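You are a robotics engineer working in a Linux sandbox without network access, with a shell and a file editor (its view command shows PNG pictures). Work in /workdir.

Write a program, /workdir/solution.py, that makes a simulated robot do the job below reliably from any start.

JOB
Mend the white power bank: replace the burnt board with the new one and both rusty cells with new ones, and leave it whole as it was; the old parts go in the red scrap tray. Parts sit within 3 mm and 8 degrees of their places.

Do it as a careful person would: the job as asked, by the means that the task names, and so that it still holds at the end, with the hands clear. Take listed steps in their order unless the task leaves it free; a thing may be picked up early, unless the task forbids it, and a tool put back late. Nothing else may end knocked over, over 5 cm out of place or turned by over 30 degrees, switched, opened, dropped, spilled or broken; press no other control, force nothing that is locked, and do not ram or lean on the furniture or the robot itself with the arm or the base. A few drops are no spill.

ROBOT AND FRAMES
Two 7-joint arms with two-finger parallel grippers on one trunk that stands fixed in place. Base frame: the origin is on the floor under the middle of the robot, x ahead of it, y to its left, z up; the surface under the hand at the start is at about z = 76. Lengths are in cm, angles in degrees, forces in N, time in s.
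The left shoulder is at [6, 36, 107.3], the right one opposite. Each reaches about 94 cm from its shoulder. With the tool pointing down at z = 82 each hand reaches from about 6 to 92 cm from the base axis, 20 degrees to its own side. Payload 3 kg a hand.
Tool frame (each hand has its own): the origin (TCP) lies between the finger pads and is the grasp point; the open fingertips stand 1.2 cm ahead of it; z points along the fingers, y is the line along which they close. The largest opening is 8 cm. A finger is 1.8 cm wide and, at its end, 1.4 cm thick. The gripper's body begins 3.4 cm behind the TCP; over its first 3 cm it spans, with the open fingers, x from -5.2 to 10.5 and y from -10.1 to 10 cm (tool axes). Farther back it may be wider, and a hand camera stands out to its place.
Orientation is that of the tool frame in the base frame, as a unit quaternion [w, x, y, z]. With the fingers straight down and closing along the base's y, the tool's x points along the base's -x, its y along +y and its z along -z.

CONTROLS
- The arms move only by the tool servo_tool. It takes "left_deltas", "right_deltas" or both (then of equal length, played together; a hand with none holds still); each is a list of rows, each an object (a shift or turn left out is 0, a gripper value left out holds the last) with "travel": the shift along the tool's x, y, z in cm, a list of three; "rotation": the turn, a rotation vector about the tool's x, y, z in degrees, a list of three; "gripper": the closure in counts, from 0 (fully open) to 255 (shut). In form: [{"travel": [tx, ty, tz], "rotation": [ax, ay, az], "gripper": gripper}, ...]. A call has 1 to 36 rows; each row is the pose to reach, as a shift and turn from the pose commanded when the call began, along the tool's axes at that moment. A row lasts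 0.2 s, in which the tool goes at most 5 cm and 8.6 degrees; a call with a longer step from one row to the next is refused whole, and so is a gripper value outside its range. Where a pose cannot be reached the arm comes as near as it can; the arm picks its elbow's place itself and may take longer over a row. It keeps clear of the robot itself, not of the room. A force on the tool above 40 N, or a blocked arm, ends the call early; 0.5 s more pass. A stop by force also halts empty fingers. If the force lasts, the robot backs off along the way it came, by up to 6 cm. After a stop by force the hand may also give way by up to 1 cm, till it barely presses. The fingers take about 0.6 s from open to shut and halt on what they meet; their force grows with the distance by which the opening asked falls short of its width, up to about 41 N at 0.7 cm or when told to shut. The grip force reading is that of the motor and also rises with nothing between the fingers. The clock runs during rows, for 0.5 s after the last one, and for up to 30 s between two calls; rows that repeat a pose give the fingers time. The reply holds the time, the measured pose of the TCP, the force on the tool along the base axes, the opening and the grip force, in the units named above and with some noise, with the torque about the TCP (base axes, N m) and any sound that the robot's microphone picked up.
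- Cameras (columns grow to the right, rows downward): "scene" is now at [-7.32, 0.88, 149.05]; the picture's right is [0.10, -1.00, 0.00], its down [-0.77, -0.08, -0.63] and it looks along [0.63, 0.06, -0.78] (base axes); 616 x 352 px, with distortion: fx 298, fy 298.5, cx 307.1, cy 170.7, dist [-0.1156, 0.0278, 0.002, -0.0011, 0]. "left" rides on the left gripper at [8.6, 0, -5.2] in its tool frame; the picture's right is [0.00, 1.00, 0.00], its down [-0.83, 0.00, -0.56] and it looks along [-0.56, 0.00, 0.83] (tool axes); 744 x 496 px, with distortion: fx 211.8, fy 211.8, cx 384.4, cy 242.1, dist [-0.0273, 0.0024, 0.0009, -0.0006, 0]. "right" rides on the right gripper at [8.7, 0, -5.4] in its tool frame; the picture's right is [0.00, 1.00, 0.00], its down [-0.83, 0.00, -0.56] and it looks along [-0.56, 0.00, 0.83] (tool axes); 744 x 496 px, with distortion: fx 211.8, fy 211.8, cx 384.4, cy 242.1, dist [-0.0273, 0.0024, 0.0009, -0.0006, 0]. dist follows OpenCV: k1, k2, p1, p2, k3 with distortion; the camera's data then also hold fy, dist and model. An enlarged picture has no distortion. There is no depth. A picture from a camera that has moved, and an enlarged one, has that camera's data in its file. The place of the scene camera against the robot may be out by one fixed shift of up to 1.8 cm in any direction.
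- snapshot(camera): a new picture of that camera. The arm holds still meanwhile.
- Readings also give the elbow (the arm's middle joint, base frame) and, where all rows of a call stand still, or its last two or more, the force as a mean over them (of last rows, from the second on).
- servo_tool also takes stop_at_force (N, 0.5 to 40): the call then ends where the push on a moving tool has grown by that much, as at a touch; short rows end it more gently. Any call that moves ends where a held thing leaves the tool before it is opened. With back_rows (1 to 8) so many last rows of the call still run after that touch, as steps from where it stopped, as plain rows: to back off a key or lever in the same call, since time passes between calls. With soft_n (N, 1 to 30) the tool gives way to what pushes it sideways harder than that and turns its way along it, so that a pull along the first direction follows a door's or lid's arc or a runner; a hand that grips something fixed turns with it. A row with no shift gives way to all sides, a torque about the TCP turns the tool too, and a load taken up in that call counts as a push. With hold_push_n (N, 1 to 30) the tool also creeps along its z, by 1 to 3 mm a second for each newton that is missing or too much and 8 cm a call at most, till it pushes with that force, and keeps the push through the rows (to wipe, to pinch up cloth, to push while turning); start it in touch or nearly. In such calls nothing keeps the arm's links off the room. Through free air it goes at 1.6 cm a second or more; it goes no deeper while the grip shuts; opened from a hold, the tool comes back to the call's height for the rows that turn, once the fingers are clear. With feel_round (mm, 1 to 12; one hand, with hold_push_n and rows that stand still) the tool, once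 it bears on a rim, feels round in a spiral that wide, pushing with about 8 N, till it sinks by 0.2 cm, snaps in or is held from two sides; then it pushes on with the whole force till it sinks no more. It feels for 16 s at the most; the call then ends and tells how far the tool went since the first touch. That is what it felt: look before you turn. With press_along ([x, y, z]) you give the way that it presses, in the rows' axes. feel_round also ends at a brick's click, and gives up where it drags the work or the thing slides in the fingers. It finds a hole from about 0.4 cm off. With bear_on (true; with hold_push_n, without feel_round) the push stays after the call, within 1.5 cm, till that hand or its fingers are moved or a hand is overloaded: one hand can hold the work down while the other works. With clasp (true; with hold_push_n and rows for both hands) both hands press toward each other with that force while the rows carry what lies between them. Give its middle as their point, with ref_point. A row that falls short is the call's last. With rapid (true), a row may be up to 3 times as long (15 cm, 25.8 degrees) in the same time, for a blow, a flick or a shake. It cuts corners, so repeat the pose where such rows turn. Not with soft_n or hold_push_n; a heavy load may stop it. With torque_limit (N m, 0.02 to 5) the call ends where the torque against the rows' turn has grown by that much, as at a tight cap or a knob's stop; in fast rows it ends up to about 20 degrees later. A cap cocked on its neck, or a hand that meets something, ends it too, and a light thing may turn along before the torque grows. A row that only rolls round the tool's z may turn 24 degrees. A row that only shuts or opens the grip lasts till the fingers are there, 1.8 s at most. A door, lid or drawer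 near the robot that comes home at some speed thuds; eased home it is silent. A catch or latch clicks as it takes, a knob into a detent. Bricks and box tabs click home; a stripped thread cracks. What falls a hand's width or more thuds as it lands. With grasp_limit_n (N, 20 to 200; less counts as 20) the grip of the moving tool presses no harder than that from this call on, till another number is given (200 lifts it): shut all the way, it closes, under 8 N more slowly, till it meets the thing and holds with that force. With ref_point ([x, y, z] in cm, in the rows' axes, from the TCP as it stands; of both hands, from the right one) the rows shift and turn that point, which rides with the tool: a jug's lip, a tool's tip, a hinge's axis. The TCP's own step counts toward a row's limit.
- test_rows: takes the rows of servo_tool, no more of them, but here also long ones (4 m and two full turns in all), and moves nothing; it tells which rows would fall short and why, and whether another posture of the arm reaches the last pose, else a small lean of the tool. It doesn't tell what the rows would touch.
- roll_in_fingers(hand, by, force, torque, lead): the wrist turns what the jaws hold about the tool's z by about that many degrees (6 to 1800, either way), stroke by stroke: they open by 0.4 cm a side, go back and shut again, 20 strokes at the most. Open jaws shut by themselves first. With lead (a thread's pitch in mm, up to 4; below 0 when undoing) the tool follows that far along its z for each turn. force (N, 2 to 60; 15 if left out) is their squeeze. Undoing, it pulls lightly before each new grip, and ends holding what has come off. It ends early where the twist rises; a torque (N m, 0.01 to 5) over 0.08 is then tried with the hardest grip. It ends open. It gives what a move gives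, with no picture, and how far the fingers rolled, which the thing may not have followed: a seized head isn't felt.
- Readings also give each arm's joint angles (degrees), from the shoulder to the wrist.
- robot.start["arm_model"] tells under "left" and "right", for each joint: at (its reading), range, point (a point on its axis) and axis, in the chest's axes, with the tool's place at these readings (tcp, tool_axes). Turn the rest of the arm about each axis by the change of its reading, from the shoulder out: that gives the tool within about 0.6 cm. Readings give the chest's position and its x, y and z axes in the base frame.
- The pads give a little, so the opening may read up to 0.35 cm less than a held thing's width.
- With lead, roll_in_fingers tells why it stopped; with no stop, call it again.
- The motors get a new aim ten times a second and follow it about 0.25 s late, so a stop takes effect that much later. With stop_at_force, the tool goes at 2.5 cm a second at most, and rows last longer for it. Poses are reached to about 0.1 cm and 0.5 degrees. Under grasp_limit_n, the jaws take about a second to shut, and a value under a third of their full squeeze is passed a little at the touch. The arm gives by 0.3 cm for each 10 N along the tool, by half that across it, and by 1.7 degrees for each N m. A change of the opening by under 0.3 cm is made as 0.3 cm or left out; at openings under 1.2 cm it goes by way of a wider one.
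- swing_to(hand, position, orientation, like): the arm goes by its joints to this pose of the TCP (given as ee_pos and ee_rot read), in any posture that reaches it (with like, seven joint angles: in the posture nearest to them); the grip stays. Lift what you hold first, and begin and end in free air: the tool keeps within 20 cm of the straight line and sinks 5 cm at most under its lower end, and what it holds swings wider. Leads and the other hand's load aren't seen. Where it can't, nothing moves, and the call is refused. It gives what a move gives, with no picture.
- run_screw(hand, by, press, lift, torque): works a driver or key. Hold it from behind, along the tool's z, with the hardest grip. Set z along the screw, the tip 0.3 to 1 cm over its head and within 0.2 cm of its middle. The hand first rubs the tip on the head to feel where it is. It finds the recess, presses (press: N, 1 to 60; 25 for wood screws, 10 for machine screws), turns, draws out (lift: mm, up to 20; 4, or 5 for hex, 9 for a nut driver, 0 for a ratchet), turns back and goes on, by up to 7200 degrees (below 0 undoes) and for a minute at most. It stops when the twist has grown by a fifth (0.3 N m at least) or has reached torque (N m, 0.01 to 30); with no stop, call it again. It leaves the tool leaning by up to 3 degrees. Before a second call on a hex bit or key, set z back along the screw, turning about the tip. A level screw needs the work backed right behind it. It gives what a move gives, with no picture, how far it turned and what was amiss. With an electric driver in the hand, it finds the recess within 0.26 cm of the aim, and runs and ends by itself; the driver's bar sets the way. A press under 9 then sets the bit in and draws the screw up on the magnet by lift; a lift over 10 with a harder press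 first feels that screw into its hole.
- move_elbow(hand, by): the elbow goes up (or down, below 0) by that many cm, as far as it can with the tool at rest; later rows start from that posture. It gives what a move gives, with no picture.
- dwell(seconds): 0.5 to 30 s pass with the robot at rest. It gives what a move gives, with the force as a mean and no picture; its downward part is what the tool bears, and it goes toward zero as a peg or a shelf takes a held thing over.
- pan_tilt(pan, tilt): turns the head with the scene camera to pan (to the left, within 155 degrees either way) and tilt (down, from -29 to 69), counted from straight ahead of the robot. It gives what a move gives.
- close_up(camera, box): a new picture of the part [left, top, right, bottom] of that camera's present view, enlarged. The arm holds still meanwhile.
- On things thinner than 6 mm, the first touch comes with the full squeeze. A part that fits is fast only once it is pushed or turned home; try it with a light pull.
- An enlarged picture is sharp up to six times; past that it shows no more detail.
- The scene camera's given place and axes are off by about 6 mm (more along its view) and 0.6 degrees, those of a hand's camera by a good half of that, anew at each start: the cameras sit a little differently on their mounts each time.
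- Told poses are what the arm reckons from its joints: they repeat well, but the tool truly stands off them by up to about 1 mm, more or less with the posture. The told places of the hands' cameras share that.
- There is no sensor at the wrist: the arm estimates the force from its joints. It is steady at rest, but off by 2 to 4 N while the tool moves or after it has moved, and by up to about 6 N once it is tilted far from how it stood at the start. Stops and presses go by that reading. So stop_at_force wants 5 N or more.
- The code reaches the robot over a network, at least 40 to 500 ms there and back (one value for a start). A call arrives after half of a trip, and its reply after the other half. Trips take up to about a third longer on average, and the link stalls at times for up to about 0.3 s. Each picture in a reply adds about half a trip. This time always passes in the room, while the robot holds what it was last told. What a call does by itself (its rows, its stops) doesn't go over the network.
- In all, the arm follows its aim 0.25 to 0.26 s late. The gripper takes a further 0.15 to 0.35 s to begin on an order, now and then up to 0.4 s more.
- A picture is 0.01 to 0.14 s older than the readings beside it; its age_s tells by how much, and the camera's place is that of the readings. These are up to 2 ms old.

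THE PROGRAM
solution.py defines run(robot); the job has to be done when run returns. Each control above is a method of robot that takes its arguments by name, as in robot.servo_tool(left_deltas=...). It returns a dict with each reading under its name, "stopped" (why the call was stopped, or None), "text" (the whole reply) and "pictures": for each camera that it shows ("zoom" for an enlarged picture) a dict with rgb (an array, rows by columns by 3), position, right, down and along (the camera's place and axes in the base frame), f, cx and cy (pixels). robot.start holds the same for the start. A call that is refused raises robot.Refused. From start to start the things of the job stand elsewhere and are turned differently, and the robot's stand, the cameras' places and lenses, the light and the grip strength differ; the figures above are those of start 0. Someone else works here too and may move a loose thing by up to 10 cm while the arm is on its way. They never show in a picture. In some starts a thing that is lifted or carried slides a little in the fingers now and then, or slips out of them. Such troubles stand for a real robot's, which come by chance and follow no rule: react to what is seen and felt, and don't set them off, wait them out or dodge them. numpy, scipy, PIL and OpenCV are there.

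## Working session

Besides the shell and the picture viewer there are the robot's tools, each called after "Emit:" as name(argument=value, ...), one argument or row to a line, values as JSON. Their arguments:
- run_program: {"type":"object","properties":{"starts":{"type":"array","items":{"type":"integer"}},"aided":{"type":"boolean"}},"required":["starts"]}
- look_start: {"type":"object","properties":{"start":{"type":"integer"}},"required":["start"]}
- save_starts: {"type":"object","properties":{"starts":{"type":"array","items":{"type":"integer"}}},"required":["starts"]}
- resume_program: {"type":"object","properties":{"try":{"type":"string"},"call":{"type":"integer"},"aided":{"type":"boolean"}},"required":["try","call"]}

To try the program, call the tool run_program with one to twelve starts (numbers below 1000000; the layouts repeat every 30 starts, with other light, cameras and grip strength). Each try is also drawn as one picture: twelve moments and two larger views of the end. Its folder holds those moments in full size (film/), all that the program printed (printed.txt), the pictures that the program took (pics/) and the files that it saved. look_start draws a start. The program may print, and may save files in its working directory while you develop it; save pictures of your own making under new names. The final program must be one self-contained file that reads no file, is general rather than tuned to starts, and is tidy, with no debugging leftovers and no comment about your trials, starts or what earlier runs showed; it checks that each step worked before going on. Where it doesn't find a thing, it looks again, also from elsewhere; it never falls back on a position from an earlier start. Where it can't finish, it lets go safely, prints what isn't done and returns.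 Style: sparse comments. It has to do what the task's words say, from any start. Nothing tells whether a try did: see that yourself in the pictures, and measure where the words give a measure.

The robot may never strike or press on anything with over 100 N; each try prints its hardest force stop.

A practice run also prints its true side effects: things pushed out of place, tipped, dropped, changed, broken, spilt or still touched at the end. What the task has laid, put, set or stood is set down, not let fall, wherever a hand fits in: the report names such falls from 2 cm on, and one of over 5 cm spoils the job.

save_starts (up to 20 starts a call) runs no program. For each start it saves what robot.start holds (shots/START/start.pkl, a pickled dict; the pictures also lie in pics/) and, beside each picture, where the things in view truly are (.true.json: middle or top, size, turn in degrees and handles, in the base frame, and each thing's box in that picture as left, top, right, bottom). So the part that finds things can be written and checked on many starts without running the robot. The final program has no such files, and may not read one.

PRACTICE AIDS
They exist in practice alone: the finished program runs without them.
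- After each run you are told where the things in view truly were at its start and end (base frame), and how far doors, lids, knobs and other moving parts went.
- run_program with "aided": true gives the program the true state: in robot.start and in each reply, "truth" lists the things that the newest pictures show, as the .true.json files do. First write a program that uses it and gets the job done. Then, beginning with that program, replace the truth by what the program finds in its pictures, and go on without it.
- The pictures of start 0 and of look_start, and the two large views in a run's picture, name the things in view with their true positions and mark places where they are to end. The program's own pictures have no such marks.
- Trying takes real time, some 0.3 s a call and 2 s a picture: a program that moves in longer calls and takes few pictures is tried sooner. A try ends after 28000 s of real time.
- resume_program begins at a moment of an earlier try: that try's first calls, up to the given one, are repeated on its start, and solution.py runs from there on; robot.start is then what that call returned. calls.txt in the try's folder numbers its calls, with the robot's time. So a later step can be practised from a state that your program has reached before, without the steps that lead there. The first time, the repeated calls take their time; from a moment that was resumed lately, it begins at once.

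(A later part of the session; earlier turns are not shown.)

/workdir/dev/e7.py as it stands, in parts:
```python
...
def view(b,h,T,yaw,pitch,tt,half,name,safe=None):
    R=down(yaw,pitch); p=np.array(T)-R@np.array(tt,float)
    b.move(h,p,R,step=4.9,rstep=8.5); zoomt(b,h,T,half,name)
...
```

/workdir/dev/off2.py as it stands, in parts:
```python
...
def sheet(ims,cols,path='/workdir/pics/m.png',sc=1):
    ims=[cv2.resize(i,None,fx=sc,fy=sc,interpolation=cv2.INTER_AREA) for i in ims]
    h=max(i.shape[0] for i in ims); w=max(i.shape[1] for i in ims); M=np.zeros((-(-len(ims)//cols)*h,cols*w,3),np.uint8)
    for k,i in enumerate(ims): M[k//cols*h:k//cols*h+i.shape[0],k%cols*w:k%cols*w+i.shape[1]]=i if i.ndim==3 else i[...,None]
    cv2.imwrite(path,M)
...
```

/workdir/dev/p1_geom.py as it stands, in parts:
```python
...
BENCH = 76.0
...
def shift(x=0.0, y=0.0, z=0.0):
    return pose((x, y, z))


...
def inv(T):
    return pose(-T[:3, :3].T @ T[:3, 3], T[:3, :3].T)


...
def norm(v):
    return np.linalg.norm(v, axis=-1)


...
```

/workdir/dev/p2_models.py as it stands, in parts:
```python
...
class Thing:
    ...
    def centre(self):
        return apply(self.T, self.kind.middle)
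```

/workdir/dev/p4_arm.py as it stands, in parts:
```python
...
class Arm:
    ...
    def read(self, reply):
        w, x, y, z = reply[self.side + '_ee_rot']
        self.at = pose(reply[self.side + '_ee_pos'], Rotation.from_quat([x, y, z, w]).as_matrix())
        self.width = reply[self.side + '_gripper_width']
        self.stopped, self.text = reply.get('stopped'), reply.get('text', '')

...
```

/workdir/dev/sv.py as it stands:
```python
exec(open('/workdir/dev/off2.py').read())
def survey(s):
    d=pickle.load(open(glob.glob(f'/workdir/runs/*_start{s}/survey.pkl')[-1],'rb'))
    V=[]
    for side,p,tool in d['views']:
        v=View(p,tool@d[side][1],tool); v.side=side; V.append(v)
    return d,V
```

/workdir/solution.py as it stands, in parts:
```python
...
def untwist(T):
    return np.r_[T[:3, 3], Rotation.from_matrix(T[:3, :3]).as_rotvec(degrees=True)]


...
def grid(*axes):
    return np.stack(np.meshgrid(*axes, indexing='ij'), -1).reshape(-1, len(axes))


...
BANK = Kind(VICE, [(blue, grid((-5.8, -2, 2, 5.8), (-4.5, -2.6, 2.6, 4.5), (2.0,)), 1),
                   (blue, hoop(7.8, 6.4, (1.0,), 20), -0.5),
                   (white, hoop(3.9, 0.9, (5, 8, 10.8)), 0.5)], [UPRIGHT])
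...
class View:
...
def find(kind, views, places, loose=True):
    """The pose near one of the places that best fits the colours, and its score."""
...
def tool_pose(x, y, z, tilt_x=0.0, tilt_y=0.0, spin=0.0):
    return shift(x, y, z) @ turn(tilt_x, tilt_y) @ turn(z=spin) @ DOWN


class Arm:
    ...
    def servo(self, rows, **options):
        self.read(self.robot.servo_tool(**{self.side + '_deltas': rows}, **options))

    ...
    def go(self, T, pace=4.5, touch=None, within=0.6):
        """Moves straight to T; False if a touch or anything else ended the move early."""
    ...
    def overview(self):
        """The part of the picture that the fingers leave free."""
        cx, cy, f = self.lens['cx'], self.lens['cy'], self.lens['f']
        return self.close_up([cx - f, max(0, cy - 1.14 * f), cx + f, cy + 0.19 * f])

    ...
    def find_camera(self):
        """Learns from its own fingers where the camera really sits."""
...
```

View /workdir/pics/m.png

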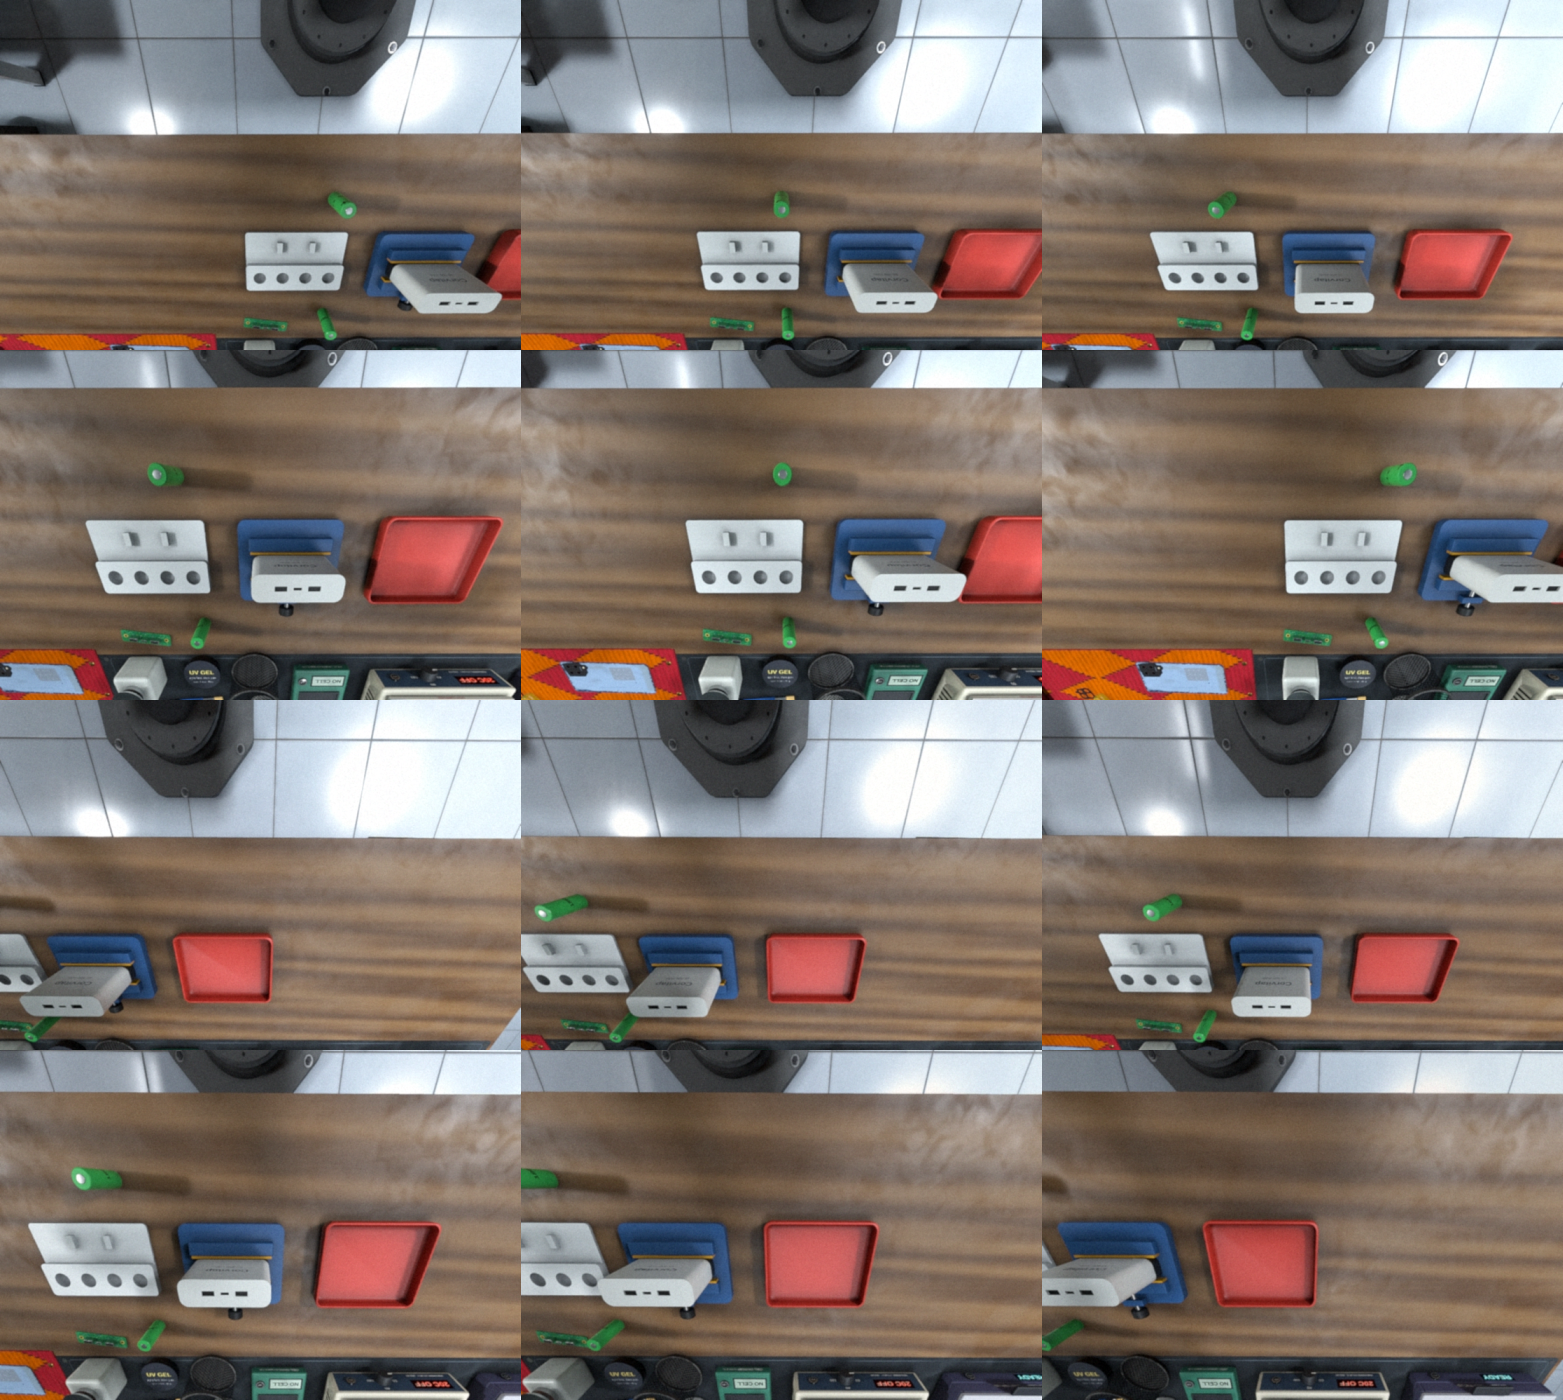

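```bash
cd /workdir && cat > /tmp/st.py <<'E'
exec(open('/workdir/dev/sv.py').read())
def relief(view, others):
    """Points that stand over the bench, by sweeping a level plane through the pictures."""
    def lens(v, scale):
        return np.array([[v.f, 0, v.centre[0] + 0.5], [0, v.f, v.centre[1] + 0.5], [0, 0, 1]]) * [[scale], [scale], [1]] - [[0,0,0.5],[0,0,0.5],[0,0,0]]
    def to_picture(v, z):
        return lens(v, 0.5) @ (inv(v.T) @ shift(z=z))[:3, [0, 1, 3]]
    small = {v: cv2.resize(v.soft, None, fx=0.5, fy=0.5, interpolation=cv2.INTER_AREA) for v in (view, *others)}
    size = small[view].shape[1::-1]
    heights = BENCH + np.r_[np.arange(-6, 0, 2), np.arange(0, 24, 0.3)]
    costs = []
    for z in heights:
        each = []
        for other in others:
            H = to_picture(view, z) @ np.linalg.inv(to_picture(other, z))
            there = cv2.warpPerspective(small[other], H, size, borderValue=(-99,) * 3)
            each.append(cv2.blur(cv2.transform(cv2.absdiff(there, small[view]), np.ones((1, 3)) / 3).clip(0, 25), (5, 5)))
        each = np.sort(each, 0)
        costs.append(each[:3].mean(0))
    costs = np.array(costs)
    z, least = heights[costs.argmin(0)], costs.min(0)
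    rival = np.where(abs(heights[:, None, None] - z) > 1.3, costs, 99).min(0)
    return z, least, rival, np.linalg.inv(lens(view, 0.5))
s=int(sys.argv[1]); d,V=survey(s)
ims=[]
t=time.time()
for v in V[3:6]:
    oth=sorted([o for o in V if o is not v and o.side==v.side],key=lambda o:norm(o.T[:3,3]-v.T[:3,3]))[:4]
    z,least,rival,Ki=relief(v,oth)
    ok=(least<0.7*rival-0.5)
    c=cv2.applyColorMap(((z-74)*15).clip(0,255).astype(np.uint8),cv2.COLORMAP_TURBO)
    ims+=[cv2.resize(v.rgb[:,:,::-1],None,fx=.5,fy=.5,interpolation=cv2.INTER_AREA),c,c*ok[...,None],(least*12).clip(0,255).astype(np.uint8)]
print(time.time()-t)
sheet(ims,4)
E
python /tmp/st.py 10
```

```text
5.7656519412994385
```

View /workdir/pics/m.png

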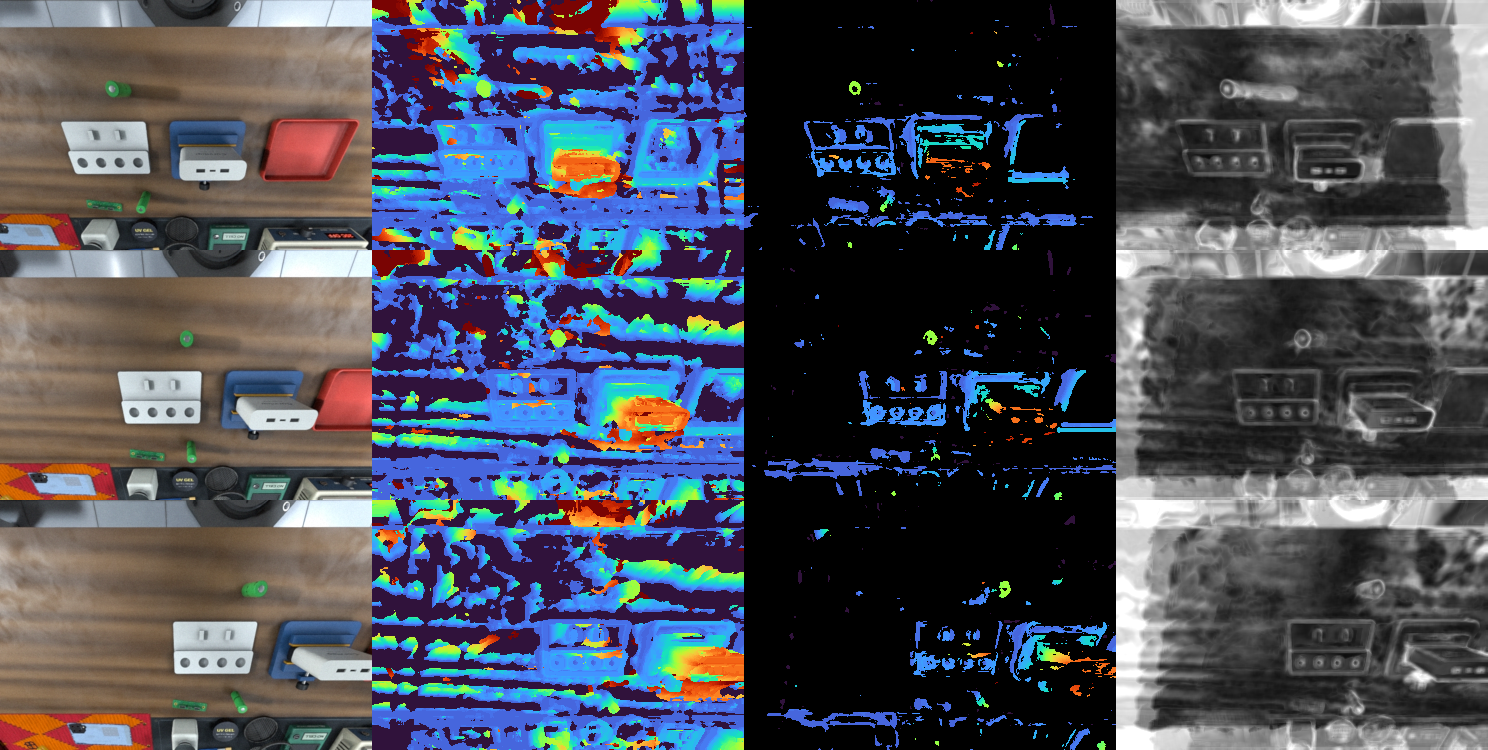

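```bash
cd /workdir && cat dev/e9.py; cut -c1-110 runs/014_start0/log.txt | head -70
```

```text
np.set_printoptions(precision=3,suppress=True,linewidth=200)
def run(robot):
    f=open('log.txt','w')
    a=Arm(robot,'left'); T=tool_pose(55,12,100,0,0,-90); a.go(T)
    def P(tag): print(tag,untwist(inv(T)@a.at),file=f)
    def pic():
        p=robot.close_up(camera='left',box=[300,200,420,280])['pictures']['zoom']; print('   pic',untwist(inv(T)@camera_pose(p)@inv(a.told_mount)),file=f)
    def cmd(t=(0,0,0),r=(0,0,0),n=2): a.servo([{'travel':list(t),'rotation':list(r)}]*n); P(f'{t} {r}')
    P('go')
    for i in range(5): a.read(robot.dwell(seconds=0.5)); P('dwell')
    for i in range(4): pic()
    for i in range(4): cmd()
    for i in range(12): cmd((0.02,0,0))
    for i in range(6): cmd((-0.04,0,0))
    for i in range(10): cmd(r=(0,0.1,0))
    pic()
    for i in range(5): cmd(r=(0,-0.2,0))
    for i in range(5): cmd((0,0,2)); cmd((0,0,-2))
    for i in range(4): cmd((0,0,0.3))
    pic()
    for i in range(3): cmd((0.03,0,0.5))
    for i in range(3): cmd((0,0,0.3),(0,0.1,0))
    pic(); pic()
    f.close()
go [-0.05   0.01  -0.02   0.    -0.162  0.162]
dwell [-0.03  -0.03   0.     0.    -0.162  0.   ]
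dwell [-0.03  -0.03   0.    -0.081 -0.081  0.   ]
dwell [-0.03  -0.03   0.    -0.081 -0.081  0.   ]
dwell [-0.03  -0.03   0.     0.    -0.162  0.   ]
dwell [-0.03  -0.03   0.     0.    -0.162  0.   ]
   pic [ 0.072  0.076  0.007 -0.078 -0.087 -0.06 ]
   pic [ 0.072  0.076  0.007 -0.078 -0.087 -0.06 ]
   pic [ 0.072  0.076  0.007 -0.077 -0.087 -0.062]
   pic [ 0.072  0.076  0.007 -0.076 -0.087 -0.058]
(0, 0, 0) (0, 0, 0) [-0.03  -0.03   0.     0.    -0.162  0.   ]
(0, 0, 0) (0, 0, 0) [-0.03  -0.03   0.    -0.081 -0.081  0.   ]
(0, 0, 0) (0, 0, 0) [-0.03  -0.03   0.     0.    -0.162  0.   ]
(0, 0, 0) (0, 0, 0) [-0.03  -0.03   0.    -0.081 -0.081  0.   ]
(0.02, 0, 0) (0, 0, 0) [-0.03  -0.03   0.    -0.081 -0.081  0.   ]
(0.02, 0, 0) (0, 0, 0) [-0.03  -0.03   0.    -0.081 -0.081  0.   ]
(0.02, 0, 0) (0, 0, 0) [ 0.07  -0.04  -0.02  -0.081 -0.081  0.   ]
(0.02, 0, 0) (0, 0, 0) [ 0.07  -0.05  -0.01   0.    -0.162  0.   ]
(0.02, 0, 0) (0, 0, 0) [ 0.07  -0.05  -0.01   0.    -0.162  0.   ]
(0.02, 0, 0) (0, 0, 0) [ 0.07  -0.05  -0.02   0.    -0.162  0.   ]
(0.02, 0, 0) (0, 0, 0) [ 0.07  -0.05  -0.01   0.    -0.162  0.   ]
(0.02, 0, 0) (0, 0, 0) [ 0.15  -0.03  -0.01  -0.081 -0.081  0.   ]
(0.02, 0, 0) (0, 0, 0) [ 0.15  -0.04  -0.01   0.    -0.162  0.   ]
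(0.02, 0, 0) (0, 0, 0) [ 0.15  -0.04  -0.02  -0.081 -0.081  0.   ]
(0.02, 0, 0) (0, 0, 0) [ 0.15  -0.04  -0.02   0.    -0.162  0.   ]
(0.02, 0, 0) (0, 0, 0) [ 0.15  -0.04  -0.02   0.    -0.162  0.   ]
(-0.04, 0, 0) (0, 0, 0) [ 0.15  -0.04  -0.02   0.    -0.162  0.   ]
(-0.04, 0, 0) (0, 0, 0) [ 0.15  -0.04  -0.01   0.    -0.162  0.   ]
(-0.04, 0, 0) (0, 0, 0) [ 0.06  -0.05   0.01   0.    -0.162  0.   ]
(-0.04, 0, 0) (0, 0, 0) [ 0.07  -0.05   0.01   0.    -0.162  0.   ]
(-0.04, 0, 0) (0, 0, 0) [ 0.06  -0.05   0.01   0.    -0.162  0.   ]
(-0.04, 0, 0) (0, 0, 0) [-0.05  -0.04  -0.01   0.    -0.162  0.   ]
(0, 0, 0) (0, 0.1, 0) [-0.05  -0.04  -0.01  -0.081 -0.081  0.   ]
(0, 0, 0) (0, 0.1, 0) [-0.06  -0.03  -0.01  -0.     0.324  0.   ]
(0, 0, 0) (0, 0.1, 0) [-0.05  -0.04  -0.01  -0.     0.324  0.   ]
(0, 0, 0) (0, 0.1, 0) [-0.05  -0.04  -0.01  -0.     0.324  0.   ]
(0, 0, 0) (0, 0.1, 0) [-0.05  -0.04  -0.01  -0.     0.324  0.   ]
(0, 0, 0) (0, 0.1, 0) [-0.05  -0.04  -0.01  -0.     0.324  0.   ]
(0, 0, 0) (0, 0.1, 0) [-0.07  -0.04  -0.01  -0.     0.81  -0.162]
(0, 0, 0) (0, 0.1, 0) [-0.06  -0.03  -0.01   0.081  0.891  0.   ]
(0, 0, 0) (0, 0.1, 0) [-0.06  -0.03  -0.01   0.081  0.891  0.   ]
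(0, 0, 0) (0, 0.1, 0) [-0.06  -0.03  -0.01   0.081  0.891  0.   ]
   pic [ 0.056  0.058  0.017  0.007  0.928 -0.062]
(0, 0, 0) (0, -0.2, 0) [-0.06  -0.03  -0.01   0.081  0.891  0.   ]
(0, 0, 0) (0, -0.2, 0) [-0.06  -0.03  -0.01   0.081  0.891  0.   ]
(0, 0, 0) (0, -0.2, 0) [-0.05  -0.03  -0.01   0.081  0.405 -0.162]
(0, 0, 0) (0, -0.2, 0) [-0.05  -0.03  -0.01   0.081  0.405 -0.162]
(0, 0, 0) (0, -0.2, 0) [-0.04  -0.03  -0.01  -0.081 -0.081 -0.081]
(0, 0, 2) (0, 0, 0) [-0.01  -0.01   2.03  -0.081 -0.081  0.   ]
(0, 0, -2) (0, 0, 0) [-0.01  -0.04   0.04  -0.081 -0.081 -0.081]
(0, 0, 2) (0, 0, 0) [-0.03  -0.01   1.98  -0.081 -0.081 -0.081]
(0, 0, -2) (0, 0, 0) [ 0.    -0.03   0.04  -0.081 -0.081 -0.081]
(0, 0, 2) (0, 0, 0) [-0.04   0.01   2.01  -0.081 -0.081 -0.081]
(0, 0, -2) (0, 0, 0) [-0.01  -0.02  -0.01  -0.081 -0.081 -0.081]
(0, 0, 2) (0, 0, 0) [-0.03   0.01   1.98  -0.081 -0.081 -0.081]
(0, 0, -2) (0, 0, 0) [-0.01  -0.01  -0.02  -0.081 -0.081 -0.081]
(0, 0, 2) (0, 0, 0) [-0.03   0.02   2.04  -0.081 -0.081 -0.081]
(0, 0, -2) (0, 0, 0) [ 0.    -0.01  -0.02  -0.081 -0.081 -0.081]
(0, 0, 0.3) (0, 0, 0) [ 0.    -0.01   0.28  -0.081 -0.081 -0.081]
(0, 0, 0.3) (0, 0, 0) [-0.02  -0.01   0.61  -0.081 -0.081 -0.081]
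(0, 0, 0.3) (0, 0, 0) [-0.01  -0.01   0.92  -0.081 -0.081 -0.081]
(0, 0, 0.3) (0, 0, 0) [ 0.    -0.01   1.22   0.    -0.162 -0.081]
   pic [ 0.074  0.116  1.221 -0.094 -0.062 -0.049]
(0.03, 0, 0.5) (0, 0, 0) [-0.02  -0.01   1.7   -0.081 -0.081 -0.081]
(0.03, 0, 0.5) (0, 0, 0) [ 0.11   0.01   2.24  -0.081 -0.081 -0.081]
(0.03, 0, 0.5) (0, 0, 0) [ 0.08   0.     2.73  -0.081 -0.081 -0.081]
(0, 0, 0.3) (0, 0.1, 0) [ 0.07   0.01   3.    -0.081 -0.081 -0.081]
(0, 0, 0.3) (0, 0.1, 0) [ 0.06   0.04   3.3   -0.081  0.405 -0.162]
(0, 0, 0.3) (0, 0.1, 0) [ 0.06   0.04   3.61  -0.081  0.243 -0.081]
   pic [ 0.157  0.125  3.63  -0.074  0.404 -0.054]
```

```bash
cd /workdir && cat > dev/e8.py <<'E'
import pickle,time
np.set_printoptions(precision=3,suppress=True,linewidth=200)
def run(robot):
    f=open('log.txt','w')
    A={s:Arm(robot,s) for s in ('left','right')}
    sc,B=find(BANK,[View(p) for p in robot.start['pictures'].values()],grid(np.arange(25,90,1.),np.arange(-45,45,1.)),False)
    out={'views':[],'B':B,'truth':robot.start['truth']}
    for a in A.values(): a.find_camera()
    A['left'].go(A['left'].rest)
    for s in ('right','left'):
        a=A[s]
        for dx,dy in ((-3,28),(-3,19),(-3,10),(-3,1),(6,1),(6,10),(6,19),(6,28),(14,24),(14,14),(14,4)):
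            T=tool_pose(B[0,3]+dx,B[1,3]+a.sign*dy,106); a.go(T,within=0.3); v=a.overview()
            out['views'].append((s,dict(rgb=v.rgb,f=v.f,cx=v.centre[0],cy=v.centre[1]),v.tool))
        out[s]=(a.told_mount,a.mount,[(dict(rgb=v.rgb,f=v.f,cx=v.centre[0],cy=v.centre[1]),sol[0].corners[:,1].max()*-2) for v,sol in a.finger_views])
        if s=='left':
            T=tool_pose(B[0,3],B[1,3],100,0,0,-90); a.go(T)
            def cmd(t=(0,0,0),r=(0,0,0),n=3): a.servo([{'travel':list(t),'rotation':list(r)}]*n); print(t,r,untwist(inv(T)@a.at),file=f)
            cmd()
            for i in range(6): cmd((0.25,-0.15,0))
            for i in range(6): cmd((-0.25,0.15,0))
            for i in range(4): cmd((1.03,1.03,0)); cmd((-1,-1,0))
            for i in range(4): cmd(r=(0,0,0.75))
            for i in range(4): cmd(r=(0,0,3.15)); cmd(r=(0,0,-3))
        else: a.go(a.rest)
    pickle.dump(out,open('survey.pkl','wb')); f.close()
E
cat dev/p[1-4]_*.py dev/e8.py > solution.py
```

```text
(no output)
```

Emit:
run_program(
  starts=[10,16,19],
  aided=true,
)

```text
start 10: the program ran to its end; ended at 103 s after 92 calls; force stops 0; side effects: none; picture: runs/015_start10/film.png
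truly, at the start (base frame, cm): green cell middle [59.7, -11.6, 79.2], turned 15.0 degrees; green cell middle [40.4, -12.6, 79.2], turned -56.0 degrees; new board middle [62.5, -21.8, 76.6], turned -98.0 degrees; white outer shell middle [50.0, 1.0, 83.5], turned -90.0 degrees; burnt board middle [50.0, 1.0, 86.4], turned -90.0 degrees; scrap top [50.0, 19.5, 76.4], turned -90.0 degrees; alcohol dish middle [69.0, -23.0, 84.4], slid to -0.0 (shut 0.0, open 0.7); alcohol dispenser middle [69.0, -23.0, 79.7], turned 90.0 degrees; new parts stand middle [49.6, -17.5, 76.7], turned -90.0 degrees; glue tin lid middle [69.0, -13.0, 77.7], turned 90.0 degrees; warming plate key middle [68.6, 20.2, 79.3], slid to -0.0 (shut 0.0, open 0.2); warming plate dial middle [68.0, 25.8, 79.1], turned to -90.0 degrees (shut -90.0, open 90.0); tool pot middle [69.5, -3.8, 80.9], turned 90.0 degrees; tin of ultraviolet glue middle [69.0, -13.0, 77.0], turned 90.0 degrees; red scrap tray middle [50.0, 19.5, 77.2], turned -90.0 degrees; screen cleaner spray trigger middle [83.6, -2.5, 94.0], turned to -0.0 degrees (shut 0.0, open 20.0)
truly, at the end (base frame, cm): green cell middle [59.7, -11.6, 79.2], turned 15.0 degrees; green cell middle [40.4, -12.6, 79.2], turned -56.0 degrees; new board middle [62.5, -21.8, 76.6], turned -98.0 degrees; white outer shell middle [50.0, 1.0, 83.5], turned -90.0 degrees; burnt board middle [50.0, 1.0, 86.4], turned -90.0 degrees; scrap top [50.0, 19.5, 76.4], turned -90.0 degrees; blue bench vice middle [50.9, 1.0, 78.0], turned -90.0 degrees; tool pot middle [69.5, -3.8, 80.9], turned 90.0 degrees; cell charger key middle [70.2, 4.7, 78.6], slid to -0.0 (shut 0.0, open 0.2); red scrap tray middle [50.0, 19.5, 77.2], turned -90.0 degrees; new parts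 stand middle [49.6, -17.5, 76.7], turned -90.0 degrees; glue tin lid middle [69.0, -13.0, 77.7], turned 90.0 degrees; tin of ultraviolet glue middle [69.0, -13.0, 77.0], turned 90.0 degrees; screen cleaner spray middle [80.5, -2.5, 87.2], turned -180.0 degrees; warming plate key middle [68.6, 20.2, 79.3], slid to -0.0 (shut 0.0, open 0.2); screen cleaner spray trigger middle [83.6, -2.5, 94.0], turned to -0.0 degrees (shut 0.0, open 20.0)
truly, parts that move: alcohol dish slides from 0 (shut) to 7 (open) mm: -0 at the start, -0 to -0 on the way, -0 at the end; warming plate key slides from 0 (shut) to 2 (open) mm: -0 at the start, -0 to -0 on the way, -0 at the end; warming plate dial turns from -90 (shut) to 90 (open) degrees: -90 at the start, -90 to -90 on the way, -90 at the end; screen cleaner spray trigger turns from 0 (shut) to 20 (open) degrees: -0 at the start, -0 to -0 on the way, -0 at the end; ultraviolet lamp box key slides from 0 (shut) to 2 (open) mm: -0 at the start, -0 to -0 on the way, -0 at the end; ultraviolet box lid turns from 0 (shut) to 100 (open) degrees: -0 at the start, -0 to -0 on the way, -0 at the end; cell charger key slides from 0 (shut) to 2 (open) mm: -0 at the start, -0 to -0 on the way, -0 at the end

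start 16: the program ran to its end; ended at 112 s after 98 calls; force stops 2, the hardest at 59 N; side effects: none; picture: runs/015_start16/film.png
truly, at the start (base frame, cm): green cell middle [73.8, 9.0, 79.2], turned 163.0 degrees; green cell middle [48.1, 3.4, 79.2], turned -87.0 degrees; new board middle [58.3, -10.3, 77.4], turned -17.0 degrees; white outer shell middle [60.0, 6.0, 83.5], turned -90.0 degrees; burnt board middle [60.0, 6.0, 86.4], turned -90.0 degrees; scrap top [60.0, 24.5, 76.4], turned -90.0 degrees; red scrap tray middle [60.0, 24.5, 77.2], turned -90.0 degrees; blue bench vice middle [60.9, 6.0, 78.0], turned -90.0 degrees; new parts stand middle [61.6, -15.3, 76.7], turned -113.0 degrees; warming plate dial middle [78.0, 30.8, 79.1], turned to -90.0 degrees (shut -90.0, open 90.0); warming plate key middle [78.6, 25.2, 79.3], slid to -0.0 (shut 0.0, open 0.2); alcohol dish middle [79.0, -18.0, 84.4], slid to -0.0 (shut 0.0, open 0.7); warming plate middle [85.3, 33.0, 79.7], turned -90.0 degrees; ultraviolet lamp box key middle [78.7, 53.0, 77.9], slid to -0.0 (shut 0.0, open 0.2); glue tin lid middle [79.0, -8.0, 77.7], turned 90.0 degrees; tool pot middle [79.5, 1.2, 80.9], turned 90.0 degrees
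truly, at the end (base frame, cm): green cell middle [73.8, 9.0, 79.2], turned 163.0 degrees; green cell middle [48.1, 3.4, 79.2], turned -87.0 degrees; new board middle [58.3, -10.3, 77.4], turned -17.0 degrees; white outer shell middle [60.0, 6.0, 83.5], turned -90.0 degrees; burnt board middle [60.0, 6.0, 86.4], turned -90.0 degrees; scrap top [60.0, 24.5, 76.4], turned -90.0 degrees; tool pot middle [79.5, 1.2, 80.9], turned 90.0 degrees; screen cleaner spray middle [90.5, 2.5, 87.2], turned -180.0 degrees; alcohol dish middle [79.0, -18.0, 84.4], slid to -0.0 (shut 0.0, open 0.7); warming plate key middle [78.6, 25.2, 79.3], slid to -0.0 (shut 0.0, open 0.2); glue tin lid middle [79.0, -8.0, 77.7], turned 90.0 degrees; cell charger key middle [80.2, 9.7, 78.6], slid to -0.0 (shut 0.0, open 0.2); warming plate dial middle [78.0, 30.8, 79.1], turned to -90.0 degrees (shut -90.0, open 90.0); tin of ultraviolet glue middle [79.0, -8.0, 77.0], turned 90.0 degrees; cell charger middle [85.3, 13.0, 77.4], turned -90.0 degrees; alcohol dispenser middle [79.0, -18.0, 79.7], turned 90.0 degrees
truly, parts that move: warming plate dial turns from -90 (shut) to 90 (open) degrees: -90 at the start, -90 to -90 on the way, -90 at the end; warming plate key slides from 0 (shut) to 2 (open) mm: -0 at the start, -0 to -0 on the way, -0 at the end; alcohol dish slides from 0 (shut) to 7 (open) mm: -0 at the start, -0 to -0 on the way, -0 at the end; ultraviolet lamp box key slides from 0 (shut) to 2 (open) mm: -0 at the start, -0 to -0 on the way, -0 at the end; cell charger key slides from 0 (shut) to 2 (open) mm: -0 at the start, -0 to -0 on the way, -0 at the end

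start 19: the program ran to its end; ended at 100 s after 92 calls; force stops 0; side effects: none; picture: runs/015_start19/film.png
truly, at the start (base frame, cm): green cell middle [60.7, -25.2, 79.6], turned -51.0 degrees; green cell middle [72.5, -8.0, 79.2], turned 54.0 degrees; new board middle [49.3, -24.5, 76.6], turned 179.0 degrees; white outer shell middle [60.0, -4.0, 83.5], turned -90.0 degrees; burnt board middle [60.0, -4.0, 86.4], turned -90.0 degrees; scrap top [60.0, 14.5, 76.4], turned -90.0 degrees; red scrap tray middle [60.0, 14.5, 77.2], turned -90.0 degrees; new parts stand middle [62.5, -25.8, 76.7], turned -90.0 degrees; alcohol dish middle [79.0, -28.0, 84.4], slid to -0.0 (shut 0.0, open 0.7); blue bench vice middle [60.9, -4.0, 78.0], turned -90.0 degrees; alcohol dispenser middle [79.0, -28.0, 79.7], turned 90.0 degrees; warming plate dial middle [78.0, 20.8, 79.1], turned to -90.0 degrees (shut -90.0, open 90.0); glue tin lid middle [79.0, -18.0, 77.7], turned 90.0 degrees; warming plate key middle [78.6, 15.2, 79.3], slid to -0.0 (shut 0.0, open 0.2); tin of ultraviolet glue middle [79.0, -18.0, 77.0], turned 90.0 degrees; tool pot middle [79.5, -8.8, 80.9], turned 90.0 degrees
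truly, at the end (base frame, cm): green cell middle [60.7, -25.2, 79.6], turned -51.0 degrees; green cell middle [72.5, -8.0, 79.2], turned 54.0 degrees; new board middle [49.3, -24.5, 76.6], turned 179.0 degrees; white outer shell middle [60.0, -4.0, 83.5], turned -90.0 degrees; burnt board middle [60.0, -4.0, 86.4], turned -90.0 degrees; scrap top [60.0, 14.5, 76.4], turned -90.0 degrees; blue bench vice middle [60.9, -4.0, 78.0], turned -90.0 degrees; tool pot middle [79.5, -8.8, 80.9], turned 90.0 degrees; cell charger key middle [80.2, -0.3, 78.6], slid to -0.0 (shut 0.0, open 0.2); red scrap tray middle [60.0, 14.5, 77.2], turned -90.0 degrees; glue tin lid middle [79.0, -18.0, 77.7], turned 90.0 degrees; new parts stand middle [62.5, -25.8, 76.7], turned -90.0 degrees; tin of ultraviolet glue middle [79.0, -18.0, 77.0], turned 90.0 degrees; screen cleaner spray middle [90.5, -7.5, 87.2], turned -180.0 degrees; warming plate key middle [78.6, 15.2, 79.3], slid to -0.0 (shut 0.0, open 0.2); alcohol dish middle [79.0, -28.0, 84.4], slid to -0.0 (shut 0.0, open 0.7)
truly, parts that move: alcohol dish slides from 0 (shut) to 7 (open) mm: -0 at the start, -0 to -0 on the way, -0 at the end; warming plate dial turns from -90 (shut) to 90 (open) degrees: -90 at the start, -90 to -90 on the way, -90 at the end; warming plate key slides from 0 (shut) to 2 (open) mm: -0 at the start, -0 to -0 on the way, -0 at the end; screen cleaner spray trigger turns from 0 (shut) to 20 (open) degrees: -0 at the start, -0 to -0 on the way, -0 at the end; cell charger key slides from 0 (shut) to 2 (open) mm: -0 at the start, -0 to -0 on the way, -0 at the end; ultraviolet lamp box key slides from 0 (shut) to 2 (open) mm: -0 at the start, -0 to -0 on the way, -0 at the end; ultraviolet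 box lid turns from 0 (shut) to 100 (open) degrees: -0 at the start, -0 to -0 on the way, -0 at the end
```

```bash
cd /workdir && cut -c1-200 runs/015_start16/calls.txt | sed -n 14,75p | grep -n -i -B2 -A2 "stop\|force" | head -40; head -5 runs/015_start16/calls.txt | cut -c1-300; cat runs/015_start10/log.txt
```

```text
1 4.3 s servo_tool
2 4.5 s close_up
3 6.1 s servo_tool
4 6.3 s close_up
5 8.4 s servo_tool
(0, 0, 0) (0, 0, 0) [-0.014  0.006 -0.04   0.243 -0.081  0.   ]
(0.25, -0.15, 0) (0, 0, 0) [ 0.236 -0.114 -0.02   0.243 -0.243  0.   ]
(0.25, -0.15, 0) (0, 0, 0) [ 0.516 -0.254 -0.05   0.243 -0.243  0.   ]
(0.25, -0.15, 0) (0, 0, 0) [ 0.736 -0.434 -0.02   0.243 -0.081  0.   ]
(0.25, -0.15, 0) (0, 0, 0) [ 0.996 -0.604 -0.02   0.243 -0.243  0.   ]
(0.25, -0.15, 0) (0, 0, 0) [ 1.246 -0.704  0.01   0.243 -0.243  0.   ]
(0.25, -0.15, 0) (0, 0, 0) [ 1.456 -0.864  0.01   0.243 -0.081  0.   ]
(-0.25, 0.15, 0) (0, 0, 0) [ 1.286 -0.744 -0.01   0.243 -0.081  0.   ]
(-0.25, 0.15, 0) (0, 0, 0) [ 0.976 -0.624 -0.04   0.243 -0.081  0.   ]
(-0.25, 0.15, 0) (0, 0, 0) [ 0.736 -0.434 -0.03   0.243 -0.081  0.   ]
(-0.25, 0.15, 0) (0, 0, 0) [ 0.506 -0.314 -0.03   0.243 -0.243  0.   ]
(-0.25, 0.15, 0) (0, 0, 0) [ 0.296 -0.154 -0.02   0.243 -0.243  0.   ]
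(-0.25, 0.15, 0) (0, 0, 0) [-0.014 -0.024 -0.02   0.243 -0.081  0.   ]
(1.03, 1.03, 0) (0, 0, 0) [ 1.006  1.006 -0.05   0.243 -0.243  0.   ]
(-1, -1, 0) (0, 0, 0) [ 0.026  0.046 -0.05   0.243 -0.081  0.   ]
(1.03, 1.03, 0) (0, 0, 0) [ 1.096  1.066 -0.04   0.243 -0.243  0.   ]
(-1, -1, 0) (0, 0, 0) [ 0.056  0.066 -0.01   0.243 -0.081  0.   ]
(1.03, 1.03, 0) (0, 0, 0) [ 1.096  1.156  0.01   0.243 -0.243  0.   ]
(-1, -1, 0) (0, 0, 0) [ 0.066  0.156  0.01   0.243 -0.081  0.   ]
(1.03, 1.03, 0) (0, 0, 0) [ 1.096  1.136  0.02   0.243 -0.243  0.   ]
(-1, -1, 0) (0, 0, 0) [ 0.096  0.186  0.01   0.243 -0.081  0.   ]
(0, 0, 0) (0, 0, 0.75) [ 0.106  0.186  0.02   0.162 -0.162  0.81 ]
(0, 0, 0) (0, 0, 0.75) [ 0.106  0.186  0.02   0.162 -0.162  1.701]
(0, 0, 0) (0, 0, 0.75) [ 0.096  0.186  0.02   0.162 -0.162  2.269]
(0, 0, 0) (0, 0, 0.75) [ 0.096  0.186  0.02   0.162 -0.162  3.   ]
(0, 0, 0) (0, 0, 3.15) [ 0.096  0.186  0.02   0.243 -0.243  6.   ]
(0, 0, 0) (0, 0, -3) [ 0.096  0.176  0.02   0.162 -0.162  3.486]
(0, 0, 0) (0, 0, 3.15) [ 0.096  0.176  0.02   0.162 -0.162  6.485]
(0, 0, 0) (0, 0, -3) [ 0.096  0.176  0.02   0.243 -0.243  3.324]
(0, 0, 0) (0, 0, 3.15) [ 0.086  0.176  0.02   0.162 -0.162  6.647]
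(0, 0, 0) (0, 0, -3) [ 0.096  0.176  0.02   0.243 -0.243  3.403]
(0, 0, 0) (0, 0, 3.15) [ 0.086  0.166  0.01   0.162 -0.162  6.647]
(0, 0, 0) (0, 0, -3) [ 0.086  0.166  0.01   0.162 -0.162  3.648]
```

View /workdir/runs/015_start16/film.png

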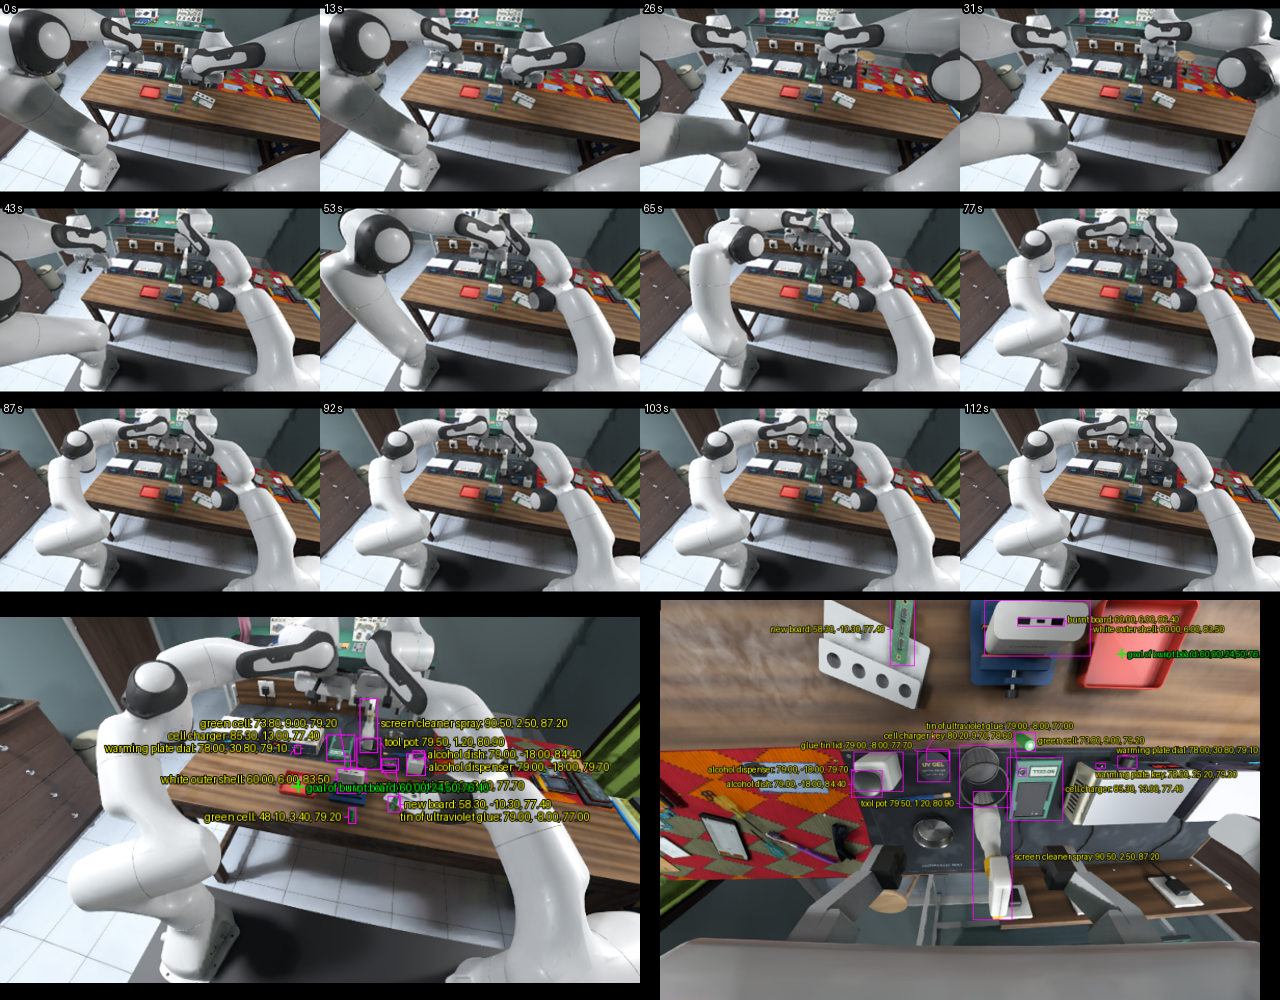

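```bash
cd /workdir && cat > /tmp/st.py <<'E'
exec(open('/workdir/dev/sv.py').read())
def texture(view):
    grey = cv2.resize(view.soft, None, fx=0.5, fy=0.5, interpolation=cv2.INTER_AREA)
    detail = grey - cv2.GaussianBlur(grey, (0, 0), 3)
    return detail
def relief(view, others):
    def lens(v, scale):
        return np.array([[v.f, 0, v.centre[0] + 0.5], [0, v.f, v.centre[1] + 0.5], [0, 0, 1]]) * [[scale], [scale], [1]] - [[0,0,0.5],[0,0,0.5],[0,0,0]]
    def to_picture(v, z):
        return lens(v, 0.5) @ (inv(v.T) @ shift(z=z))[:3, [0, 1, 3]]
    small = {v: cv2.resize(v.soft, None, fx=0.5, fy=0.5, interpolation=cv2.INTER_AREA) for v in (view, *others)}
    size = small[view].shape[1::-1]
    def detail(image):
        return image - cv2.blur(image, (7, 7))
    def power(image):
        return cv2.blur(cv2.transform(image, np.ones((1, 3))), (5, 5))
    mine = detail(small[view]); own = power(mine * mine)
    heights = BENCH + np.r_[np.arange(-6, 0, 2), np.arange(0, 24, 0.3)]
    scores = []
    for z in heights:
        each = []
        for other in others:
            H = to_picture(view, z) @ np.linalg.inv(to_picture(other, z))
            there = detail(cv2.warpPerspective(small[other], H, size, borderValue=(-999,) * 3))
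            each.append(2 * power(mine * there) / (own + power(there * there) + 12))
        each = np.sort(each, 0)
        scores.append(each[-3:].mean(0))
    scores = np.array(scores)
    z, best = heights[scores.argmax(0)], scores.max(0)
    rival = np.where(abs(heights[:, None, None] - z) > 1.3, scores, -1).max(0)
    return z, best, rival, np.linalg.inv(lens(view, 0.5))
s=int(sys.argv[1]); d,V=survey(s)
ims=[]
t=time.time()
V=V[:8]+V[11:19]
for v in V[4:7]:
    oth=sorted([o for o in V if o is not v and o.side==v.side],key=lambda o:norm(o.T[:3,3]-v.T[:3,3]))[:5]
    z,best,rival,Ki=relief(v,oth)
    ok=(best>0.55)&(best>rival+0.12)
    c=cv2.applyColorMap(((z-74)*15).clip(0,255).astype(np.uint8),cv2.COLORMAP_TURBO)
    ims+=[cv2.resize(v.rgb[:,:,::-1],None,fx=.5,fy=.5,interpolation=cv2.INTER_AREA),c,c*ok[...,None],(best*255).clip(0,255).astype(np.uint8)]
print(time.time()-t)
sheet(ims,4)
E
python /tmp/st.py 10
```

```text
17.66637682914734
```

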